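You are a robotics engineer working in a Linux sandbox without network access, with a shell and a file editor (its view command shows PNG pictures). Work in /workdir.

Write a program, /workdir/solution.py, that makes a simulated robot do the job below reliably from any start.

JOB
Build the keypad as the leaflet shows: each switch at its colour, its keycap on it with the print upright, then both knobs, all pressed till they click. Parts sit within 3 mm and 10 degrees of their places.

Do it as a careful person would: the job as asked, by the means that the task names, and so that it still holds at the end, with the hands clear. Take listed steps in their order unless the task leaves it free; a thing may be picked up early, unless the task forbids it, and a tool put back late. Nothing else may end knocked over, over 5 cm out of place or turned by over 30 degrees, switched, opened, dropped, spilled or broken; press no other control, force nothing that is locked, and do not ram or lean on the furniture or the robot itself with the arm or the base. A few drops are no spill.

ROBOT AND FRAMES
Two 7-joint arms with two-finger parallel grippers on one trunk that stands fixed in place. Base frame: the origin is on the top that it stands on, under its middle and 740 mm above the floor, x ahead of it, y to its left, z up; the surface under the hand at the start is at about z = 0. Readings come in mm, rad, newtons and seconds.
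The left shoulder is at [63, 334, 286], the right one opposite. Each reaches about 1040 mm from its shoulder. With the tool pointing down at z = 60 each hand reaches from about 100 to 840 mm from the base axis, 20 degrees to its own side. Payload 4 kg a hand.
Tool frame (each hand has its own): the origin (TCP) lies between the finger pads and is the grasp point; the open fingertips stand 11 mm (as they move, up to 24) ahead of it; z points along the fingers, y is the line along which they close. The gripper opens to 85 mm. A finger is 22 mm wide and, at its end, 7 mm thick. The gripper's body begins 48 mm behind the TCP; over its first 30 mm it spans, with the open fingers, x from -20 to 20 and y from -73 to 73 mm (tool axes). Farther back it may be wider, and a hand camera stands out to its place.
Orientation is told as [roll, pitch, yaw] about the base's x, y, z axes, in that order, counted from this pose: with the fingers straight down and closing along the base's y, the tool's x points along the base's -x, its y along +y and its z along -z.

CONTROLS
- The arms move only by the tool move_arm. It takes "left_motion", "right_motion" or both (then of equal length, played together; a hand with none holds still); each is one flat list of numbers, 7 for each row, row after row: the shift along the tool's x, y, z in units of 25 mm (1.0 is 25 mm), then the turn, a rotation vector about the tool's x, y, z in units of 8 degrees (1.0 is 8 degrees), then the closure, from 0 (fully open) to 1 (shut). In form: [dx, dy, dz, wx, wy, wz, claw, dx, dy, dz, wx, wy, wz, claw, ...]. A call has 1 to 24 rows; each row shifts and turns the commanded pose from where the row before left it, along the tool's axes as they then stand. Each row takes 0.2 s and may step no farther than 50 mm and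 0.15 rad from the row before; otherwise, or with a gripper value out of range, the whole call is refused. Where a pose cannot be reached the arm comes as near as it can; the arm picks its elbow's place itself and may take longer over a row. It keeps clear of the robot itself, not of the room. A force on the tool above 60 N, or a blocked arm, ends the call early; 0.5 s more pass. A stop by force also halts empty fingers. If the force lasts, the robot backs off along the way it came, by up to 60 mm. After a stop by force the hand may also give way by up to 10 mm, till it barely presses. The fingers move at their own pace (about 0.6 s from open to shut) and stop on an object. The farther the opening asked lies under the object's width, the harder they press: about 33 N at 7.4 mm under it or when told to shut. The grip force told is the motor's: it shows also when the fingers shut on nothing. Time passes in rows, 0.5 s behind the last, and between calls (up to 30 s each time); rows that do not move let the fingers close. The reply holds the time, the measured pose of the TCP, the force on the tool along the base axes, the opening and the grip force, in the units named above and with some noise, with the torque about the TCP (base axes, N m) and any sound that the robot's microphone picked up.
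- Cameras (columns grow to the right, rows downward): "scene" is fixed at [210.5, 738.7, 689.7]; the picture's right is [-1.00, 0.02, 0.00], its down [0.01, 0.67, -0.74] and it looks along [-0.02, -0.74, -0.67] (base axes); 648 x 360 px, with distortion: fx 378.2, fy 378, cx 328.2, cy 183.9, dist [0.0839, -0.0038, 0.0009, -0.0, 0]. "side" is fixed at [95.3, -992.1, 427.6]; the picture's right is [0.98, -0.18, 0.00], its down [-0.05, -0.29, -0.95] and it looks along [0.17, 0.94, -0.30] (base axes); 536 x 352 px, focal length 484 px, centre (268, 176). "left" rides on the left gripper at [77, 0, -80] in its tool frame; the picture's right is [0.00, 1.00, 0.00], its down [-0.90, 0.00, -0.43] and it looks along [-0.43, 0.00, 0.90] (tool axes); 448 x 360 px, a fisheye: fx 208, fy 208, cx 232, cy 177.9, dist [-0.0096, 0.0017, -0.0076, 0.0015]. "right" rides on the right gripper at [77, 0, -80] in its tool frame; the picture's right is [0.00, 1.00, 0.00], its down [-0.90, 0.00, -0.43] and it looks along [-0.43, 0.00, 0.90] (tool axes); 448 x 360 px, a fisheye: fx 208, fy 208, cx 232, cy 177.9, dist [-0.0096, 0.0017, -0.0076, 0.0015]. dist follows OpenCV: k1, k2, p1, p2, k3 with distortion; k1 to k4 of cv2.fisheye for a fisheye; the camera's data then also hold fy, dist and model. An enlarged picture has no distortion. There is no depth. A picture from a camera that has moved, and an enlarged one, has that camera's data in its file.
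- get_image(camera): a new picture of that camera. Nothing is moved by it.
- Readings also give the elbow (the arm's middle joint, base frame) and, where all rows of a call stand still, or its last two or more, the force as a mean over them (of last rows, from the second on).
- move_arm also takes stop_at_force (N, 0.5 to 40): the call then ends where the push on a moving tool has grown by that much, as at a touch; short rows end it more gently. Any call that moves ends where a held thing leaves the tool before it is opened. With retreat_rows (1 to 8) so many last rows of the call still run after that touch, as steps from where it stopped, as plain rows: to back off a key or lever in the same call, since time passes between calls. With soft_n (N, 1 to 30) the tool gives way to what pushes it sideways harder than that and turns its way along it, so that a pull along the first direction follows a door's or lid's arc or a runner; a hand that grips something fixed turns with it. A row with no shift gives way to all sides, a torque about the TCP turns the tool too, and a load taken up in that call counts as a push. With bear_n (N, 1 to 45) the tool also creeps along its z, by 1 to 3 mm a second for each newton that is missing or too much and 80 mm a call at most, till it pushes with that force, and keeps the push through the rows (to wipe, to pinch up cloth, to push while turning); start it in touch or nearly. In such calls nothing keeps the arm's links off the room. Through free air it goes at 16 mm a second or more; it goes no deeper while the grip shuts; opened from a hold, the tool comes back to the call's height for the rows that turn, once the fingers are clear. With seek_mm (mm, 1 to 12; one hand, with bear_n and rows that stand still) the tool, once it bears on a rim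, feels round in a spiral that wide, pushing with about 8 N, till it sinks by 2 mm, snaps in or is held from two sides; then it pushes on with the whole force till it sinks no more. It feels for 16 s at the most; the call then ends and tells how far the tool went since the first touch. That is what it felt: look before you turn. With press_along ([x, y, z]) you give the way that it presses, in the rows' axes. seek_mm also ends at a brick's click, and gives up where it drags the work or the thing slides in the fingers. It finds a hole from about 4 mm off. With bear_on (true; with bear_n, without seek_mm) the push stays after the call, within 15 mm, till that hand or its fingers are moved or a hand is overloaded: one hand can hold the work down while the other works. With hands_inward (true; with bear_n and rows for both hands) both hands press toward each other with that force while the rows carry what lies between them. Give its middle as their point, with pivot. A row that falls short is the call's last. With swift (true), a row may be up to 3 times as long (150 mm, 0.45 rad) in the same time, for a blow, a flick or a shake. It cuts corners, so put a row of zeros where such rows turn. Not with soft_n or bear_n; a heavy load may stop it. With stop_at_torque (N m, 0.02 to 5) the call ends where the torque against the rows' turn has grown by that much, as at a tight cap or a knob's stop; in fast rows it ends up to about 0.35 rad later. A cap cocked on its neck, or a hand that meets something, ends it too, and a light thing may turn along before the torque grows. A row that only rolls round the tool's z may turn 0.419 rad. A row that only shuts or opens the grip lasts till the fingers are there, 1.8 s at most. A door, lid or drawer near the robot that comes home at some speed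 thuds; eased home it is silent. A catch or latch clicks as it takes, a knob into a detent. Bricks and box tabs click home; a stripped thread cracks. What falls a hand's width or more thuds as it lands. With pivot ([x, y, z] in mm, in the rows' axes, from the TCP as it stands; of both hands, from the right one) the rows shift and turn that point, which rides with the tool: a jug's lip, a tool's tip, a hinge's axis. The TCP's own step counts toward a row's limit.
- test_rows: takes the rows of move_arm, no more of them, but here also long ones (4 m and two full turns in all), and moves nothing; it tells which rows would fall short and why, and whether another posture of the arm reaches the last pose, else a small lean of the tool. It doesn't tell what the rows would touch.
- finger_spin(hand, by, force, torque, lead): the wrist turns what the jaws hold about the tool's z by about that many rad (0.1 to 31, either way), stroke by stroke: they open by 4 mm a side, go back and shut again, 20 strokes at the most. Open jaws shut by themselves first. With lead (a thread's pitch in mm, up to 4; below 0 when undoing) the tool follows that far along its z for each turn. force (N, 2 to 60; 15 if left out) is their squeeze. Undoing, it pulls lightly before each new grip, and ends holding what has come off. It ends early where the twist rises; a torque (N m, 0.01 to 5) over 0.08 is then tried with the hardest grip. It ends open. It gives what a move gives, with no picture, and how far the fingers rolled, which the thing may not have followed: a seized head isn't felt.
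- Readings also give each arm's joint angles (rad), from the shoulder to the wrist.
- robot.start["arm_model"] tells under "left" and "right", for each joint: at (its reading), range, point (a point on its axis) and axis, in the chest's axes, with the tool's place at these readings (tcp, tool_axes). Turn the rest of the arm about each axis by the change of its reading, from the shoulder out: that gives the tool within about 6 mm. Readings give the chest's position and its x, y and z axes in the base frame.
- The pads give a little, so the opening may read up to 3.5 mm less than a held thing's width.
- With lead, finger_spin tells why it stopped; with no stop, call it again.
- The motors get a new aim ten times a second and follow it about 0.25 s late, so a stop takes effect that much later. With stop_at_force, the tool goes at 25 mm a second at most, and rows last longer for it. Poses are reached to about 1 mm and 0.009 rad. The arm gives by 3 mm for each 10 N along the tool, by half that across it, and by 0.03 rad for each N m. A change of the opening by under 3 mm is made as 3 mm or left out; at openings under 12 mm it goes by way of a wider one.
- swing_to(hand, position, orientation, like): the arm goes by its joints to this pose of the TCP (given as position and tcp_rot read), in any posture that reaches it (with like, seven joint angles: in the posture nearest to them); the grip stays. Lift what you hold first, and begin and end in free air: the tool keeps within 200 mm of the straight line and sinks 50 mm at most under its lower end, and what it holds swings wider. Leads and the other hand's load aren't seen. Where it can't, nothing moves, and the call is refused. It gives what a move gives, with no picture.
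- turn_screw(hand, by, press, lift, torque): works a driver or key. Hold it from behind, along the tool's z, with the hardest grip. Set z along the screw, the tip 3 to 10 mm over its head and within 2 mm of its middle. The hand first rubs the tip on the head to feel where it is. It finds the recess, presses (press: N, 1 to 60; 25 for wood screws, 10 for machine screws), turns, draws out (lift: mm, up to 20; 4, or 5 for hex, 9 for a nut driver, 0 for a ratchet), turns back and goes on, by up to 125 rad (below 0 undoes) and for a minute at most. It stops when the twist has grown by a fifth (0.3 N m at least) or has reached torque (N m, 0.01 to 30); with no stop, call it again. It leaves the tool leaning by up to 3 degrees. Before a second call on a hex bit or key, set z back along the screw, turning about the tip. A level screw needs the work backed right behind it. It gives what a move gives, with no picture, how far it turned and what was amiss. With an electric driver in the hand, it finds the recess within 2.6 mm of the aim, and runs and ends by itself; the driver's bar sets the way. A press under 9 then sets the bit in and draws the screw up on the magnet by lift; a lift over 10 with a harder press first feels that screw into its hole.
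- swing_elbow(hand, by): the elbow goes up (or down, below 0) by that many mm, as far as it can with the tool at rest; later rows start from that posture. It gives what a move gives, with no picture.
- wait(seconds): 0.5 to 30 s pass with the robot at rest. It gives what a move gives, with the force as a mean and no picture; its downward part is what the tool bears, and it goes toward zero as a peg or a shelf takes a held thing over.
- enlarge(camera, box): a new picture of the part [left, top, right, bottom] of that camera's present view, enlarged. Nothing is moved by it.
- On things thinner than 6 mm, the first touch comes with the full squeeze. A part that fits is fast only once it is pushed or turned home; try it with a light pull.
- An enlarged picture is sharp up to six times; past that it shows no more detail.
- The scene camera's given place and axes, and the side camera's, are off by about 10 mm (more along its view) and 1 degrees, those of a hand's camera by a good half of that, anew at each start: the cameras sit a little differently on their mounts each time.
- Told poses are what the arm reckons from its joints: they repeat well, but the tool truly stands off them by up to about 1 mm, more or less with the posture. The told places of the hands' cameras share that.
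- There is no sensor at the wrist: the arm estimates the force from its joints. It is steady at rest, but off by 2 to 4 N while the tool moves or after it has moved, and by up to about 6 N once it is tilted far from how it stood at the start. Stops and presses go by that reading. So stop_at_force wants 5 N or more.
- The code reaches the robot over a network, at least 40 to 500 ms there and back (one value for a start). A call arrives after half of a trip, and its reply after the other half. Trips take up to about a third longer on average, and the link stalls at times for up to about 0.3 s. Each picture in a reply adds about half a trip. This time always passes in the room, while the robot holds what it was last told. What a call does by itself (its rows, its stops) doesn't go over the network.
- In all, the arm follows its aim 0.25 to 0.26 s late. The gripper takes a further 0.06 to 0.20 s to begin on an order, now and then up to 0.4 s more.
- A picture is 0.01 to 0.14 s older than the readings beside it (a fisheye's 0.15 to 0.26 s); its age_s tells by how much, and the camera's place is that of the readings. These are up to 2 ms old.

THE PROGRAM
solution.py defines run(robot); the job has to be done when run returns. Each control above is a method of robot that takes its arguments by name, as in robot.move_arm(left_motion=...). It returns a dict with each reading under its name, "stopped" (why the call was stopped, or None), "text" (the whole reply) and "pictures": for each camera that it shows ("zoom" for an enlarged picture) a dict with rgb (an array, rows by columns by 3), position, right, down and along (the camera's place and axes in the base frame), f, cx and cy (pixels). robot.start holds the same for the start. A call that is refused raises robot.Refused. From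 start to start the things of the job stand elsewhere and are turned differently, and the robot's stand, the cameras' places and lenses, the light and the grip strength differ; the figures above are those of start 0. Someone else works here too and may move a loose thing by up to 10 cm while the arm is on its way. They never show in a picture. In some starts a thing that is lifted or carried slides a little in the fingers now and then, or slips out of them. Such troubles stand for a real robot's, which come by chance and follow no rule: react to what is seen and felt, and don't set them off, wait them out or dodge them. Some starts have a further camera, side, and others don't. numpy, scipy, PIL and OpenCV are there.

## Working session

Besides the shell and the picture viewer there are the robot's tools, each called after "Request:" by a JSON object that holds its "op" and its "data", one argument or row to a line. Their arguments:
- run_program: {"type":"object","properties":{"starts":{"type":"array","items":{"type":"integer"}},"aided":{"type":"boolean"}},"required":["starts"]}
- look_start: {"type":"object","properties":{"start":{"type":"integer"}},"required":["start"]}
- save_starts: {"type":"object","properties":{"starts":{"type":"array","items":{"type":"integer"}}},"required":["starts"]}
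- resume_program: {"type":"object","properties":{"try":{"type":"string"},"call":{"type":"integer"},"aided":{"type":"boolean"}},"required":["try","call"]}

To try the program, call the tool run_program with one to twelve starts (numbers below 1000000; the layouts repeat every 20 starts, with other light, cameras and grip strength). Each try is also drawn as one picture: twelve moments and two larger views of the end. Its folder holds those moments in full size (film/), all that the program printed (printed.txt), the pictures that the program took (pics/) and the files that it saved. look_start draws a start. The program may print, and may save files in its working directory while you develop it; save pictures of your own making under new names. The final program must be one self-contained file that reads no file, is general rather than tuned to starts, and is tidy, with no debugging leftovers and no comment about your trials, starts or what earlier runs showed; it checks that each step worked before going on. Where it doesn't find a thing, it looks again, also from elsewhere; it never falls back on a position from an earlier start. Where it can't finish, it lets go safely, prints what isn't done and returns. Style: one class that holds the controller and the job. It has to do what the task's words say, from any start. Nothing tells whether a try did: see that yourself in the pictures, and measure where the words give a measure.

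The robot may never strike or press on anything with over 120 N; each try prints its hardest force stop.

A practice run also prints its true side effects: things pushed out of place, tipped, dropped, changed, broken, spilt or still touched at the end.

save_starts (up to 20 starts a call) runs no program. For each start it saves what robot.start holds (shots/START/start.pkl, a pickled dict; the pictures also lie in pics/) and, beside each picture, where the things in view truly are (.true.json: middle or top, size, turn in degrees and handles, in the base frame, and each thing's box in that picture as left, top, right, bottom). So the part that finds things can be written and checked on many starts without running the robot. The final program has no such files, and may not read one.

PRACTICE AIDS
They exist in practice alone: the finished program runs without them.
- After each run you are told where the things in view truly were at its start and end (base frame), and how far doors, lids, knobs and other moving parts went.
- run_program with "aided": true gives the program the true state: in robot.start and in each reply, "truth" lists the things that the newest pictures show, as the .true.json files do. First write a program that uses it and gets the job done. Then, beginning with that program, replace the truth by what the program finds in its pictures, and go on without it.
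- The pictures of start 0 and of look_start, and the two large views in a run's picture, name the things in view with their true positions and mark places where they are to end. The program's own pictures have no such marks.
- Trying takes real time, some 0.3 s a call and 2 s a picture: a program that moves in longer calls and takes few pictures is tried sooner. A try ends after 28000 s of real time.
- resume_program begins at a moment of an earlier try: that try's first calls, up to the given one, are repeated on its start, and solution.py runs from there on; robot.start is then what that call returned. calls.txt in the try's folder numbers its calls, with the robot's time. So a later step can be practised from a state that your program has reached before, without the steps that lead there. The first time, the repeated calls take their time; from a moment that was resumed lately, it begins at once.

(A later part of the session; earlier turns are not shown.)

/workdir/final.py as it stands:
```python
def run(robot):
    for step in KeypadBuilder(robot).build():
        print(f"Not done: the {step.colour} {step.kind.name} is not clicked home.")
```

```bash
cd /workdir && ls && wc -l src/* dev.py final.py
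```

```text
base.py
dev.py
dv.py
exp1.py
exp2.py
exp3.py
exp4.py
exp_common.py
final.py
g3.py
g4.py
g_.py
geo1.py
geo2.py
mk.sh
mont.py
off.py
pics
runs
shots
sm.py
solution.py
src
src_v1
start0
t1.py
t2.py
t3.py
truth.py
v
vis.py
   97 src/a_geom.py
   91 src/b_model.py
  141 src/c_fit.py
  130 src/d_see.py
  149 src/e_plan.py
   97 src/f_find.py
  101 src/f_parts.py
   60 src/f_plan.py
  257 src/g_arm.py
  302 src/h_job.py
   12 src/head.py
   67 dev.py
    3 final.py
 1507 total
```

```bash
cd /workdir && cat src/head.py src/a_geom.py src/b_model.py
```

```text
from functools import lru_cache
from itertools import combinations, islice, product
from types import SimpleNamespace as Record

import cv2
import numpy as np
from numpy.linalg import inv, norm
from scipy.cluster.hierarchy import fclusterdata
from scipy.spatial import ConvexHull, cKDTree
from scipy.spatial.transform import Rotation

UP = np.array([0.0, 0.0, 1.0])
def turn(vector):
    return Rotation.from_rotvec(vector).as_matrix()


def about(axis, degrees):
    return turn(np.eye(3)["xyz".index(axis)] * np.radians(degrees))


def pose(rotation=np.eye(3), position=(0, 0, 0)):
    frame = np.eye(4)
    frame[:3, :3], frame[:3, 3] = rotation, position
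    return frame


def shift(x=0.0, y=0.0, z=0.0):
    return pose(position=(x, y, z))


def apply(frame, points):
    return np.asarray(points, float) @ frame[:3, :3].T + frame[:3, 3]


def unit(vectors):
    vectors = np.asarray(vectors, float)
    return vectors / (norm(vectors, axis=-1, keepdims=True) + 1e-12)


def angle(a, b):
    """Degrees between two directions."""
    return np.degrees(np.arccos(np.clip((unit(a) * unit(b)).sum(-1), -1, 1)))


def twist(a, b):
    """Degrees between the orientations of two frames."""
    return np.degrees(np.arccos(np.clip((np.trace(a[:3, :3].T @ b[:3, :3]) - 1) / 2, -1, 1)))


def gap(a, b):
    return norm(a[:3, 3] - b[:3, 3])


def square(half_x, half_y, z, at=(0, 0)):
    return [(at[0] + sx * half_x, at[1] + sy * half_y, z) for sx, sy in ((1, 1), (-1, 1), (-1, -1), (1, -1))]


def circle(radius, z, at=(0, 0), sides=32):
    angles = np.arange(sides) * 2 * np.pi / sides
    return [(at[0] + radius * np.cos(a), at[1] + radius * np.sin(a), z) for a in angles]


def rounded(half_x, half_y, radius, z, steps=4):
    corners = []
    for quarter, (x, y, _) in enumerate(square(half_x - radius, half_y - radius, z)):
        for a in (quarter + np.linspace(0, 1, steps)) * np.pi / 2:
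            corners.append((x + radius * np.cos(a), y + radius * np.sin(a), z))
    return corners


def solid(*rings):
    """The convex body round some points: its corners, face planes and edges."""
    points = np.vstack(rings).astype(float)
    hull = ConvexHull(points)
    edges = []
    for i, (face, neighbours) in enumerate(zip(hull.simplices, hull.neighbors)):
        for k, j in enumerate(neighbours):
            first, second = hull.equations[i, :3], hull.equations[j, :3]
            if j > i and first @ second < 0.9999:
                edges.append((*points[np.delete(face, k)], first, second))
    return Record(corners=points[hull.vertices], planes=np.unique(hull.equations.round(6), axis=0), edges=edges)


def shape(solids, outlines=(), spacing=1.0):
    """A model to fit: points along its edges, each with its direction and the normals on either side."""
    edges = [edge for body in solids for edge in body.edges]
    for outline in outlines:
        outline = np.array(outline, float)
        edges += [(a, b, UP, UP) for a, b in zip(outline, np.roll(outline, -1, 0))]
    marks = []
    for a, b, first, second in edges:
        count = max(1, round(norm(b - a) / spacing))
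        marks += [(a + (b - a) * (k + 0.5) / count, unit(b - a), first, second) for k in range(count)]
    corners = np.vstack([body.corners for body in solids]) if solids else np.zeros((0, 3))
    return Record(solids=solids, marks=np.array(marks), corners=corners)


def planes_at(frame, solids):
    return [body.planes @ inv(frame) for body in solids]


def hidden(points, eye, planes, slack=0.12):
    """Which sight lines from the eye to the points pass through a convex body."""
    start = points @ planes[:, :3].T + planes[:, 3] + slack
    rate = planes[:, :3] @ eye + planes[:, 3] + slack - start
    crossing = -start / np.where(abs(rate) < 1e-9, 1e-9, rate)
    enter = np.where(rate <= -1e-9, crossing, 0).max(-1)
    leave = np.where(rate > -1e-9, crossing, 1).min(-1)
    return np.maximum(enter, 0) < np.minimum(leave, 1)
def tip_reach(opening):
    """How far the fingertips stand ahead of the TCP."""
    return np.interp(opening, [16, 28, 40, 60, 85], [24.3, 23.7, 22.5, 19.0, 10.9])


def pad_solids(opening):
    tip = tip_reach(opening)
    profile = [(x, tip - 11 + y) for x, y, _ in rounded(11, 11, 4.7, 0, 5)[:10]] + [(-11, tip - 37.5), (11, tip - 37.5)]
    return [solid([(x, side * (opening / 2 + y), z) for x, z in profile for y in layer])
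            for side in (-1, 1) for layer in ((0, 1.4), (1.4, 6.6))]


def link_solids(opening):
    """The links behind the pads."""
    half, tip = opening / 2, tip_reach(opening)
    profile = [(11, half + 6.6, tip - 13), (11, half + 15, tip - 20), (13.5, half + 30, tip - 45),
               (19.5, half + 1, tip - 39), (19.5, half + 13, tip - 39), (20, 5, -62), (14, 60 + half * 0.3, -62)]
    return [solid([(front * x, side * y, z) for x, y, z in profile for front in (-1, 1)]) for side in (-1, 1)]


def frustum(*levels):
    return solid(*[square(half, half, z) for half, z in levels])


def barrel(*levels, at=(0, 0)):
    return solid(*[circle(radius, z, at) for radius, z in levels])


MOUNT = pose(about("y", -25.5) @ about("z", 90), (77, 0, -80.3))
DOWN = np.diag([-1.0, 1.0, -1.0])
WIDE, GAPE, TIP = 85.0, 30.0, 24.3
WRIST, UPPER_ARM, FOREARM = 309.0, 421.0, 314.0
SHOULDERS = {"left": np.array([60.0, 330.0, 286.0]), "right": np.array([60.0, -330.0, 286.0])}
HAND_BODY = [solid(square(20, 73, -52), square(20, 73, -100)),
             solid(circle(40, -80, sides=8), circle(50, -160, sides=8), circle(60, -WRIST - 40, sides=8)),
             solid(square(45, 28, -68, (65, 0)), square(45, 28, -200, (65, 0)))]
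STATIONS = ((210, -15), (80, -15), (80, 30), (210, 30))
OTHER_STATIONS = ((290, -25), (140, -30), (40, 5), (140, 20), (290, 10))

# For each colour: its hue, how far the hue may stray, and the least saturation.
HUES = {"red": (2, 10, 0.36), "orange": (23, 11, 0.48), "yellow": (48, 13, 0.48), "green": (130, 24, 0.28),
        "teal": (179, 20, 0.3), "blue": (223, 20, 0.34), "purple": (270, 24, 0.28), "pink": (-23, 14, 0.24)}
COLOURS = tuple(HUES)
PLATE = 22.0
HOLES = dict(zip(COLOURS, [(x, y) for y in (25, -23) for x in (-54, -32, -10, 12)]))
BARS = {colour: (x, y - 13.75) for colour, (x, y) in HOLES.items()}
SHAFTS = ((50, 24), (50, -24))

SWITCH = shape([frustum((7.8, 8.3), (7.8, 9.35)),
                frustum((7.45, 8.8), (6.48, 14.0), (6.15, 14.5), (5.6, 14.72)),
                solid(square(2, 0.55, 14), square(2, 0.55, 18.45)),
                solid(square(0.55, 2, 14), square(0.55, 2, 18.45)),
                frustum((5.9, 3.35), (6.93, 4.9), (6.93, 8.8)),
                barrel((1.95, 0), (1.95, 4))], spacing=0.8)
CAP = shape([frustum((9, 0), (7.4, 9.3))], spacing=0.8)
KNOB = shape([barrel((9.8, 0), (9.8, 15.8), (9.1, 16.5))], [circle(7.5, 16.51)], spacing=0.8)
CASE = [solid(rounded(75, 48, 6, 0, 3), rounded(75, 48, 6, PLATE, 3))] + [
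    solid(circle(3.2, PLATE, at, 8), circle(3.2, 35.5, at, 8)) for at in SHAFTS]

# For each kind of part: its model, its hull and the solids that have its colour; the height of its base when seated,
# how far over that it hovers, and how far over that it rests before it is pressed; the heights above its base at which
# the fingertips may hold it; the height of its widest part; its symmetry; and the tilts at which it lies still.
KINDS = {
    "switch": Record(name="switch", model=SWITCH, hull=solid(SWITCH.corners), tinted=SWITCH.solids[:4], seat=13.7,
                     hover=11, loose=3.2, tips=(10.5, 11.6), waist=8.8, period=90, rests=(0, 39, 76, 104, 138)),
    "keycap": Record(name="keycap", model=CAP, hull=CAP.solids[0], tinted=CAP.solids, seat=28.4,
                     hover=8, loose=3.2, tips=(2.7, 4.2, 5.7), waist=3.0, period=90, rests=(0, 100, 180)),
    "knob": Record(name="knob", model=KNOB, hull=solid(circle(10, 0, sides=12), circle(10, 16.5, sides=12)),
                   tinted=KNOB.solids, seat=25.0, hover=13, loose=4.5, tips=(5.0, 8.0), waist=8.2, period=30,
                   rests=(0, 90, 180))}
STEPS = [Record(kind=KINDS[name], colour=colour, at=at) for name in ("switch", "keycap") for colour, at in HOLES.items()]
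STEPS += [Record(kind=KINDS["knob"], colour="black", at=at) for at in SHAFTS]
ANY_PART = solid(circle(15, 0, sides=8), circle(15, 28, sides=8))


def new_part(colour, place, belief):
    return Record(colour=colour, place=place, belief=belief, kind=None, frame=None, tried=[])


def moved(body, frame):
    return solid(apply(frame, body.corners))


@lru_cache(maxsize=4)
def assembly(seated):
    """The model of the case with some parts on it, each given by the name of its kind and its place."""
    solids = [moved(body, shift(*at, KINDS[name].seat)) for name, at in seated
              for body in KINDS[name].tinted[:2 if name == "switch" and ("keycap", at) in seated else None]]
    outlines = [square(7.05, 7.05, PLATE, at) for at in HOLES.values() if ("switch", at) not in seated]
    outlines += [square(7, 2.25, PLATE, at) for at in BARS.values()] + [rounded(75, 48, 6, PLATE)]
    return shape(solids, outlines, spacing=2.5)
```

```bash
cd /workdir && cat src/e_plan.py src/f_plan.py
```

```text
def obstacle(body, frame=np.eye(4), margin=0.0):
    corners = apply(frame, body.corners)
    planes = body.planes @ inv(frame) - [0, 0, 0, margin]
    return Record(planes=planes, low=corners.min(0) - margin, high=corners.max(0) + margin)


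def half_space(plane):
    """The obstacle that lies behind a plane."""
    return Record(planes=plane[None], low=np.full(3, -np.inf), high=np.full(3, np.inf))


def depth_in(body, points):
    """How deep points lie inside an obstacle; below zero outside it."""
    return -(points @ body.planes[:, :3].T + body.planes[:, 3]).max(-1)


@lru_cache(maxsize=None)
def hand_points(opening, closed):
    """Points all over a hand whose pads move between two openings, with the room that each of them needs."""
    groups = [(pad_solids(width), 2.5, 0.7) for width in {opening, (opening + closed) / 2, closed}]
    groups += [(link_solids(opening), 6, 2.5), (HAND_BODY, 20, 6)]
    points = [shape(solids, spacing=spacing).marks[:, 0] for solids, spacing, _ in groups]
    room = np.concatenate([np.full(len(some), group[2]) for some, group in zip(points, groups)])
    points = np.vstack(points)
    keep = np.unique((points / 1.5).round(), axis=0, return_index=True)[1]
    return points[keep], room[keep]


def clearance(points, room, obstacles, enough=10.0):
    """The least spare room between some points and the table or any obstacle."""
    least = min(enough, (points[:, 2] - room).min())
    reach = enough + room.max()
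    low, high = points.min(0) - reach, points.max(0) + reach
    for body in obstacles:
        if least >= 0 and (body.low < high).all() and (body.high > low).all():
            near = ((points > body.low - reach) & (points < body.high + reach)).all(1)
            if near.any():
                least = min(least, -(depth_in(body, points[near]) + room[near]).max())
    return least


def wrap(degrees):
    return (degrees + 180) % 360 - 180


def heading(vector):
    return np.degrees(np.arctan2(vector[1], vector[0]))


def swing(a, b):
    """The shortest turn from one direction to another, as a rotation vector."""
    return unit(np.cross(a, b)) * np.radians(angle(a, b))


def tool_at(position, yaw, lean=(0, 0, 0)):
    """A tool pose whose camera stands toward the yaw, leaning by a rotation vector."""
    return pose(turn(lean) @ about("z", yaw + 180) @ DOWN, position)


def posture(shoulder, tool):
    """A tool pose as the arm sees it: wrist place, lean, bearing from the shoulder, and roll from that bearing."""
    wrist = apply(tool, (0, 0, -WRIST))
    lean = swing(-UP, tool[:3, 2])
    bearing = heading(wrist - shoulder)
    return Record(wrist=wrist, lean=lean, bearing=bearing, roll=wrap(heading(turn(-lean) @ tool[:3, 0]) - bearing))


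def strain(shoulder, tool):
    """How awkward a pose is for an arm; infinite out of its reach."""
    held = posture(shoulder, tool)
    offset = held.wrist - shoulder
    stretch, way = norm(offset), unit(offset)
    if not 248 < stretch < 728 or norm(offset[:2]) < 100:
        return np.inf
    along = (UPPER_ARM ** 2 - FOREARM ** 2 + stretch ** 2) / (2 * stretch)
    elbow = way * along + unit(UP - way * way[2]) * np.sqrt(max(UPPER_ARM ** 2 - along ** 2, 0))
    bend = angle(offset - elbow, tool[:3, 2])
    if bend > 114:
        return np.inf
    excess = np.array([(abs(held.roll) - 110) / 35, (310 - stretch) / 40, (stretch - 620) / 70, (bend - 90) / 20])
    return (np.maximum(excess, 0) ** 2).sum() + (norm(held.lean) / 0.6) ** 2


def between(a, b, step, degrees):
    """Poses along the straight way from one pose to another, that one included."""
    count = max(1, int(np.ceil(max(gap(a, b) / step, twist(a, b) / degrees))))
    spin = Rotation.from_matrix(a[:3, :3].T @ b[:3, :3]).as_rotvec()
    return [pose(a[:3, :3] @ turn(spin * t), a[:3, 3] * (1 - t) + b[:3, 3] * t)
            for t in np.arange(1, count + 1) / count]


def subdivide(start, path, step=42, degrees=8):
    return [frame for a, b in zip([start, *path], path) for frame in between(a, b, step, degrees)]


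def transit(shoulder, start, goal, rolls, height, bow):
    """A way up to a height, across and down, that rolls the wrist as given and keeps it off the shoulder."""
    first, last = posture(shoulder, start), posture(shoulder, goal)
    heights = max(start[2, 3], height), max(goal[2, 3], height)
    count = int(np.clip(np.ceil(max(abs(rolls[1] - rolls[0]) / 45, gap(start, goal) / 130)), 2, 7))
    path = []
    for t in np.linspace(0, 1, count + 1):
        def blend(a, b):
            return a * (1 - t) + b * t
        offset = (blend(first.wrist, last.wrist) - shoulder + bow * min(1, 3 * t, 3 - 3 * t))[:2]
        least = min(275, blend(*(norm((end.wrist - shoulder)[:2]) for end in (first, last))))
        offset = unit(offset) * max(norm(offset), least)
        frame = tool_at((0, 0, blend(*heights)), heading(offset) + blend(*rolls), blend(first.lean, last.lean))
        frame[:2, 3] = shoulder[:2] + offset + frame[:2, 2] * WRIST
        path.append(frame)
    return [frame for frame, end in zip(path, [start, *[None] * (count - 1), goal])
            if end is None or gap(frame, end) > 2] + [goal]


def motion_rows(start, frames, opening):
    rows = []
    for a, b in zip([start, *frames], frames):
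        step = inv(a) @ b
        rows += [*step[:3, 3] / 25, *Rotation.from_matrix(step[:3, :3]).as_rotvec(degrees=True) / 8, 1 - opening / WIDE]
    return [float(value) for value in rows]


def station(shoulder, offset, tilt):
    """A pose high over the table, with the wrist so far to the arm's own side and the camera ahead."""
    frame = tool_at((0, 0, 0), 0, (0, -np.radians(tilt), 0))
    frame[:3, 3] = [330, np.copysign(offset, shoulder[1]), 680] + frame[:3, 2] * WRIST
    return frame


def vantages(shoulder, point):
    """Pairs of poses that show a point from two sides, with how awkward they are."""
    nearest = min(SHOULDERS.values(), key=lambda base: norm(point - base))
    leans = [np.cross(UP, unit((point - base) * [1, 1, 0])) * amount
             for base, amount in ((nearest, 0), (nearest, 0.35), (nearest, 0.7), (shoulder, -0.4))]
    for yaw, lean in product(range(0, 360, 30), leans):
        frame = tool_at(point, yaw, lean)
        for side in (-1, 1):
            pair = frame @ shift(-85, side * 55, -80), frame @ shift(0, 0, -60)
            slants = [angle((tool @ MOUNT)[:3, 3] - point, UP) for tool in pair]
            cost = sum(strain(shoulder, tool) for tool in pair) / 2 + (max(slants) / 45) ** 4
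            if cost < np.inf:
                yield cost, pair


ROBOT_BODY = [obstacle(solid(*rings)) for rings in (
    [circle(48, 0, sides=12), circle(48, 90, sides=12)],
    [square(95, 27, 88, (-17, 0)), square(95, 27, 113, (-17, 0))],
    [circle(22, 110, (-3, 0), 8), circle(22, 700, (-170, 0), 8)],
    *([circle(48, 0, at, 12), circle(48, 330, at, 12)] for at in SHOULDERS.values()))]
def holds(kind, frame):
    """The ways to take a part that lies at a pose.

    Each has the tool's pose and opening, the part's pose in the shut hand, the turns on its seat at which it can be
    put in from that hold (none if it must be set down first), and a measure of how poor a way it is.
    """
    corners, waist = apply(frame, kind.model.corners), apply(frame, (0, 0, kind.waist))
    floor = corners[:, 2].min()
    for spin in range(0, 360, kind.period):
        turned = frame @ pose(about("z", spin))
        axis, ways = turned[:3, 1], []
        if angle(frame[:3, 2], UP) < 62:
            spins = range(0, 360, kind.period) if kind.name != "keycap" else [spin]
            ways += [(turned @ pose(DOWN, (0, 0, tips + TIP)), turned, spins if rank < 2 else (), rank)
                     for rank, tips in enumerate(kind.tips)]
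        if abs(axis[2]) < 0.65:
            level = unit(axis * [1, 1, 0])
            settled = shift(*waist) @ pose(turn(swing(axis, level))) @ shift(*-waist) @ turned
            for tilt, (rank, depth) in product(range(-30, 61, 15), enumerate((3, 0.5, -2))):
                tool = pose(about("z", heading(level) - 90) @ DOWN @ about("y", tilt), waist) @ shift(z=depth - TIP)
                ways.append((tool, settled, (), 1.5 + 6 * abs(axis[2]) + 0.7 * rank))
        for (tool, settled, spins, cost), (aside, spare) in product(ways, ((0, 10), (0, 6), (-6, 7), (6, 7))):
            tool = tool @ shift(aside)
            lowest = apply(tool, [(-9.6, 0, TIP), (9.6, 0, TIP)])[:, 2].min()
            cost += abs(aside) / 3 + (10 - spare) / 3 + 2 * max(floor + 9 - lowest, 0) * (floor > 2.3 and kind.name == "switch")
            opening = round(2 * abs((corners - waist) @ tool[:3, 1]).max() + spare)
            yield Record(tool=tool, opening=opening, held=inv(tool) @ settled, spins=spins, cost=cost, free=None)


def support(kind, frame):
    """What a part that is raised or propped up may be lying on."""
    corners = apply(frame, kind.model.corners)
    top = corners[:, 2].min()
    propped = kind.name == "keycap" and 5 < angle(frame[:3, 2], UP) < 60
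    if propped:
        top = np.sort(corners[:, 2])[:4].max()
    body = obstacle(solid(circle(45, -20, frame[:2, 3], 8), circle(45, max(top, -5), frame[:2, 3], 8)))
    if propped:
        body.planes = np.vstack([body.planes, inv(frame)[2]])
    return body


def resting_tilts(kind, held):
    """The tilts of the tool about its closing line at which a held part would lie still, each with the part's tilt."""
    lean = np.degrees(np.arctan2(-held[0, 2], -held[2, 2]))
    found = {(wrap(side * rest - lean), rest) for rest in kind.rests for side in (-1, 1)}
    return [(tilt, rest) for tilt, rest in found if -38 < tilt < 62]


def set_down(kind, held, place, yaw, tilt):
    """The tool's pose that stands a held part on the table at a place."""
    tool = tool_at((0, 0, 0), yaw) @ pose(about("y", tilt))
    waist, floor = apply(tool @ held, (0, 0, kind.waist)), apply(tool @ held, kind.hull.corners)[:, 2].min()
    return shift(*place - [waist[0], waist[1], floor]) @ tool


def has_room(tool, opening, closed, way, obstacles, spare=0.3):
    """Whether a hand can come to a pose along a way, and move its fingers there, without touching anything."""
    points, room = hand_points(opening, closed)
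    return all(clearance(apply(tool, points) + way * back, room, obstacles, spare + 1) > spare for back in (0, 8, 20))
```

```bash
cd /workdir && cat src/g_arm.py
```

```text
class KeypadBuilder:
    """Drives the two arms and builds the keypad with them."""

    def __init__(self, robot):
        self.robot = robot
        self.state = robot.start
        self.arms = [self.new_arm(side) for side in SHOULDERS]
        self.fixtures, self.walls = [], []
        self.case, self.seated = None, ()
        self.parts, self.sources, self.clearings = [], [], np.zeros((0, 3))
        self.clicked = False

    def new_arm(self, side):
        model = self.robot.start["arm_model"][side]
        arm = Record(side=side, shoulder=SHOULDERS[side], mount=MOUNT, white=None, opening=WIDE, load=None,
                     roll_sign=np.sign(model["axis"][6][2] * -model["tool_axes"][2][2]), readings=3, parked=False)
        arm.aim = self.tool(arm)
        return arm

    # Moving

    def tool(self, arm):
        rotation = Rotation.from_euler("xyz", self.state[arm.side + "_tcp_rot"]).as_matrix()
        return pose(rotation @ DOWN, self.state[arm.side + "_position"])

    def width(self, arm):
        return self.state[arm.side + "_grip_width"]

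    def roll(self, arm):
        """The wrist's roll as posture() counts it, on the side of its end stop that the joint is on."""
        joint = arm.roll_sign * np.degrees(self.state[arm.side + "_joint angles"][6])
        return joint + wrap(posture(arm.shoulder, arm.aim).roll - joint)

    def play(self, arm, frames, **options):
        """Runs the tool through closely spaced poses. Tells whether it came to the last one."""
        arm.parked = False
        for first in range(0, len(frames), 24):
            batch = frames[first:first + 24]
            rows = motion_rows(arm.aim, batch, arm.opening)
            self.state = self.robot.move_arm(**{arm.side + "_motion": rows}, **options)
            arm.aim, reached = batch[-1], self.tool(arm)
            self.clicked |= "snap" in self.state["text"]
            if self.state["stopped"] or "short" in self.state["text"]:
                arm.aim, arm.readings = reached, 1
                return False
        if gap(arm.aim, reached) > 3 or twist(arm.aim, reached) > 2:
            return False
        arm.readings += 1
        error = inv(arm.aim) @ reached
        gain = max(1 / arm.readings, 0.25)
        arm.aim = arm.aim @ pose(turn(gain * Rotation.from_matrix(error[:3, :3]).as_rotvec()), gain * error[:3, 3])
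        return True

    def follow(self, arm, path, **options):
        return self.play(arm, subdivide(arm.aim, path) + path[-1:], **options)

    def set_grip(self, arm, opening):
        if opening != arm.opening:
            arm.opening = opening
            self.play(arm, [arm.aim])

    def in_reach(self, arm, path):
        try:
            reply = self.robot.test_rows(**{arm.side + "_motion": motion_rows(arm.aim, path, arm.opening)})
        except self.robot.Refused:
            return False
        return "fall short" not in reply["text"]

    def obstacles(self, but=None):
        """All that is known to stand on the table, but for one loose part."""
        bodies = ROBOT_BODY + self.fixtures + [half_space(wall) for wall in self.walls]
        if self.case is not None:
            bodies += [obstacle(body, self.case) for body in CASE]
            bodies += [obstacle(KINDS[name].hull, self.case @ shift(*at, KINDS[name].seat)) for name, at in self.seated]
        for part in self.parts:
            if part is not but:
                bodies.append(obstacle(ANY_PART, shift(*part.place[:2])) if part.frame is None
                              else obstacle(part.kind.hull, part.frame))
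        return bodies

    def routes(self, arm, start, roll, goal, load=None):
        """Ways between two poses that touch nothing, the most direct first, each with the roll at its end."""
        points, room = hand_points(*[GAPE if load or arm.opening <= GAPE else WIDE] * 2)
        if load:
            cargo = apply(load.held, load.part.kind.hull.corners)
            points, room = np.vstack([points, cargo]), np.r_[room, np.zeros(len(cargo))]
        obstacles = self.obstacles(but=load and load.part)
        needed = min(8, *(clearance(apply(end, points), room, obstacles) - 1 for end in (start, goal)))

        def is_free(path):
            return all(strain(arm.shoulder, frame) < np.inf for frame in path[:-1]) and all(
                clearance(apply(frame, points), room, obstacles) >= needed for frame in subdivide(start, path, 20, 15))

        final = posture(arm.shoulder, goal).roll
        if gap(start, goal) < 130 and twist(start, goal) < 20 and is_free([goal]):
            yield [goal], roll + wrap(final - roll)
        inward = unit([280, 0, 0] - (start[:3, 3] + goal[:3, 3]) / 2 * [1, 1, 0])
        for final in [final] + [final - np.copysign(360, final)] * int(abs(final) > 120):
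            paths = (transit(arm.shoulder, start, goal, (roll, final), height, inward * bow)
                     for height, bow in product((90, 150, 240, 350), (0, 90)))
            yield from ((path, final) for path in islice(filter(is_free, paths), 3))

    def travel(self, arm, goal, then=()):
        """Brings the tool to a pose through free air, in such a way that it could go on through some more."""
        for path, _ in self.routes(arm, arm.aim, self.roll(arm), goal, arm.load):
            if self.in_reach(arm, path + list(then)):
                return self.follow(arm, path)
        return False

    def park(self, arm):
        """Takes an arm up and to its own side, clear of the work and of the walls."""
        for offset in (440, 380, 320, 260):
            goal = station(arm.shoulder, offset, 0)
            if not arm.parked and all(wall @ goal[:, 3] > 130 for wall in self.walls):
                arm.parked = self.travel(arm, goal)

    def make_way(self, arm):
        for other in self.arms:
            if other is not arm:
                self.park(other)

    # Looking

    def picture(self, arm, centre, half):
        """An enlarged picture round a pixel of a hand's camera."""
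        lens = self.robot.start["pictures"][arm.side]
        size = np.array(lens["rgb"].shape[1::-1])
        half = int(np.clip(half, 37, size.min() // 2))
        centre = np.clip(np.round(centre), half, size - half).astype(int)
        zoom = self.robot.enlarge(camera=arm.side, box=[*(centre - half).tolist(), *(centre + half).tolist()])
        return new_view(zoom["pictures"]["zoom"], self.tool(arm), self.width(arm), arm)

    def look(self, arm, point, size):
        """An enlarged picture of so many mm round a point."""
        lens = self.robot.start["pictures"][arm.side]
        local = apply(inv(self.tool(arm) @ arm.mount), point)
        centre = (lens["cx"], lens["cy"]) + unit(local[:2]) * lens["f"] * np.radians(angle(local, UP))
        return self.picture(arm, centre, lens["f"] * np.arctan(size / 2 / norm(local)))

    def look_around(self, arm):
        return [self.picture(arm, centre, 60) for centre in product((122, 232, 342), (62, 165))]

    def calibrate(self):
        """Raises both hands, and finds how each one's camera sits from pictures of its fingers."""
        for arm in sorted(self.arms, key=lambda arm: -abs(arm.aim[1, 3])):
            self.follow(arm, [shift(z=max(370 - arm.aim[2, 3], 0)) @ arm.aim])
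            self.set_grip(arm, WIDE)
            self.travel(arm, station(arm.shoulder, 210, -15))
        for arm in self.arms:
            views, share = [], 0
            for offset, tilt in ((80, -15), (80, 30), (210, 0), (140, -25)):
                if share < 0.74:
                    self.travel(arm, station(arm.shoulder, offset, tilt))
                    views += [self.look(arm, apply(arm.aim, (0, side * 45, -8)), 65) for side in (-1, 1)]
                    if len(views) > 2:
                        arm.mount, share = find_mount(views[-4:])
            self.travel(arm, station(arm.shoulder, 210, -15))

    def survey(self, stations):
        """Looks over the whole table with both hands: for the case, the loose parts, and all that is in the way."""
        views = []
        for arm in self.arms:
            if self.case is not None:
                self.make_way(arm)
            own = [view for offset, tilt in stations if self.travel(arm, station(arm.shoulder, offset, tilt))
                   for view in self.look_around(arm)]
            if arm.white is None:
                arm.white = table_colour(own or self.look_around(arm))
            views += own
        case, share = find_case(views, self.seated)
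        if share < 0.45:
            return False
        if self.case is None:
            self.fixtures, self.walls = find_obstacles(stereo_points(views), case)
        self.case = case
        self.parts = []
        for colour in [*COLOURS, "black"]:
            spots = find_spots(views, colour, case_patches(case, self.seated, colour), self.fixtures)
            if colour == "black":
                spots = [spot for spot in spots if spot.belief > 0.5 and not self.neighbours(spot, 19)]
            self.parts += [spot for spot in spots if spot.belief > 0.2]
        places = grid(np.arange(150, 560, 15), span(300, 15), [0])
        self.clearings = places[bare_places(views, places, 30)]
        return True

    def neighbours(self, part, reach):
        return sorted((other for other in self.parts if other is not part and norm(other.place - part.place) < reach),
                      key=lambda other: norm(other.place - part.place))

    def can_see_from(self, tool, point, obstacles):
        points, room = hand_points(GAPE, GAPE)
        return (clearance(apply(tool, points), room, obstacles) > 5
                and in_sight(point + 12 * UP, (tool @ MOUNT)[:3, 3], ROBOT_BODY + self.fixtures))

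    def watch(self, point, shunned):
        """Pictures of a point from two sides, by the hand that gets there best and not from the shunned poses."""
        options = [(cost + norm(arm.shoulder - point) / 300 + (1.5 if arm.parked else twist(pair[0], arm.aim) / 200)
                    + 5 * sum(twist(pair[0], tool) < 50 for tool in shunned), arm, pair)
                   for arm in self.arms for cost, pair in vantages(arm.shoulder, point)]
        obstacles, refused = self.obstacles(), []
        for _, arm, (first, second) in sorted(options, key=lambda option: option[0]):
            if len(refused) < 16 and not any(other is arm and twist(first, tool) < 12 for other, tool in refused) and all(
                    self.can_see_from(tool, point, obstacles) for tool in (first, second)):
                self.make_way(arm)
                self.set_grip(arm, GAPE)
                if self.travel(arm, first, then=[second]):
                    views = [self.look(arm, point, 75)]
                    if self.follow(arm, [second]):
                        shunned.append(first)
                        return views + [self.look(arm, point, 75)]
                refused.append((arm, first))
        return []

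    def inspect(self, part):
        """Finds out what a part is and how it lies. Forgets it if it is not there."""
        shunned = []
        for _ in range(3):
            known = case_patches(self.case, self.seated, part.colour)
            seen = [min(blobs(view, part.colour, known), key=lambda blob: norm(blob.place - part.place), default=None)
                    for view in self.watch(part.place, shunned)]
            if not any(seen):
                break
            if all(blob and blob.whole for blob in seen):
                kind, frame, sureness = identify(part.colour, seen)
                margin = 1
                if kind.name == "keycap" and angle(frame[:3, 2], UP) < 62:
                    frame, margin = print_upright([blob.view for blob in seen], frame)
                if sureness < 0.35:
                    break
                if sureness > 0.6 and margin > 0.12:
                    part.kind, part.frame, part.place = kind, frame, apply(frame, (0, 0, kind.waist))
                    twins = [other for other in self.neighbours(part, 12) if other.colour == part.colour]
                    self.forget(*twins)
                    return True
            part.place = next(blob for blob in seen if blob).place
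        self.forget(part)
        return False

    def forget(self, *parts):
        self.parts = [part for part in self.parts if not any(part is other for other in parts)]

    def find(self, step):
        """The loose part for a step, freshly looked at."""
        for stations in (None, STATIONS, OTHER_STATIONS):
            if stations and not self.survey(stations):
                continue
            likely = [part for part in self.parts if part.colour == step.colour
                      and (part.kind is None or part.kind is step.kind)]
            for part in sorted(likely, key=lambda part: self.doubt(part, step)):
                if any(part is other for other in self.parts) and self.inspect(part) and part.kind is step.kind:
                    return part
        return None

    def doubt(self, part, step):
        """Ranks the spots that may be a step's part: like parts tend to lie together, and not far from the case."""
        alike = [norm(place - part.place) for kind, place in self.sources if kind is step.kind]
        return (part.kind is None) * (2 - part.belief + (np.mean(alike or [0]) + norm(part.place - self.case[:3, 3])) / 400)
```

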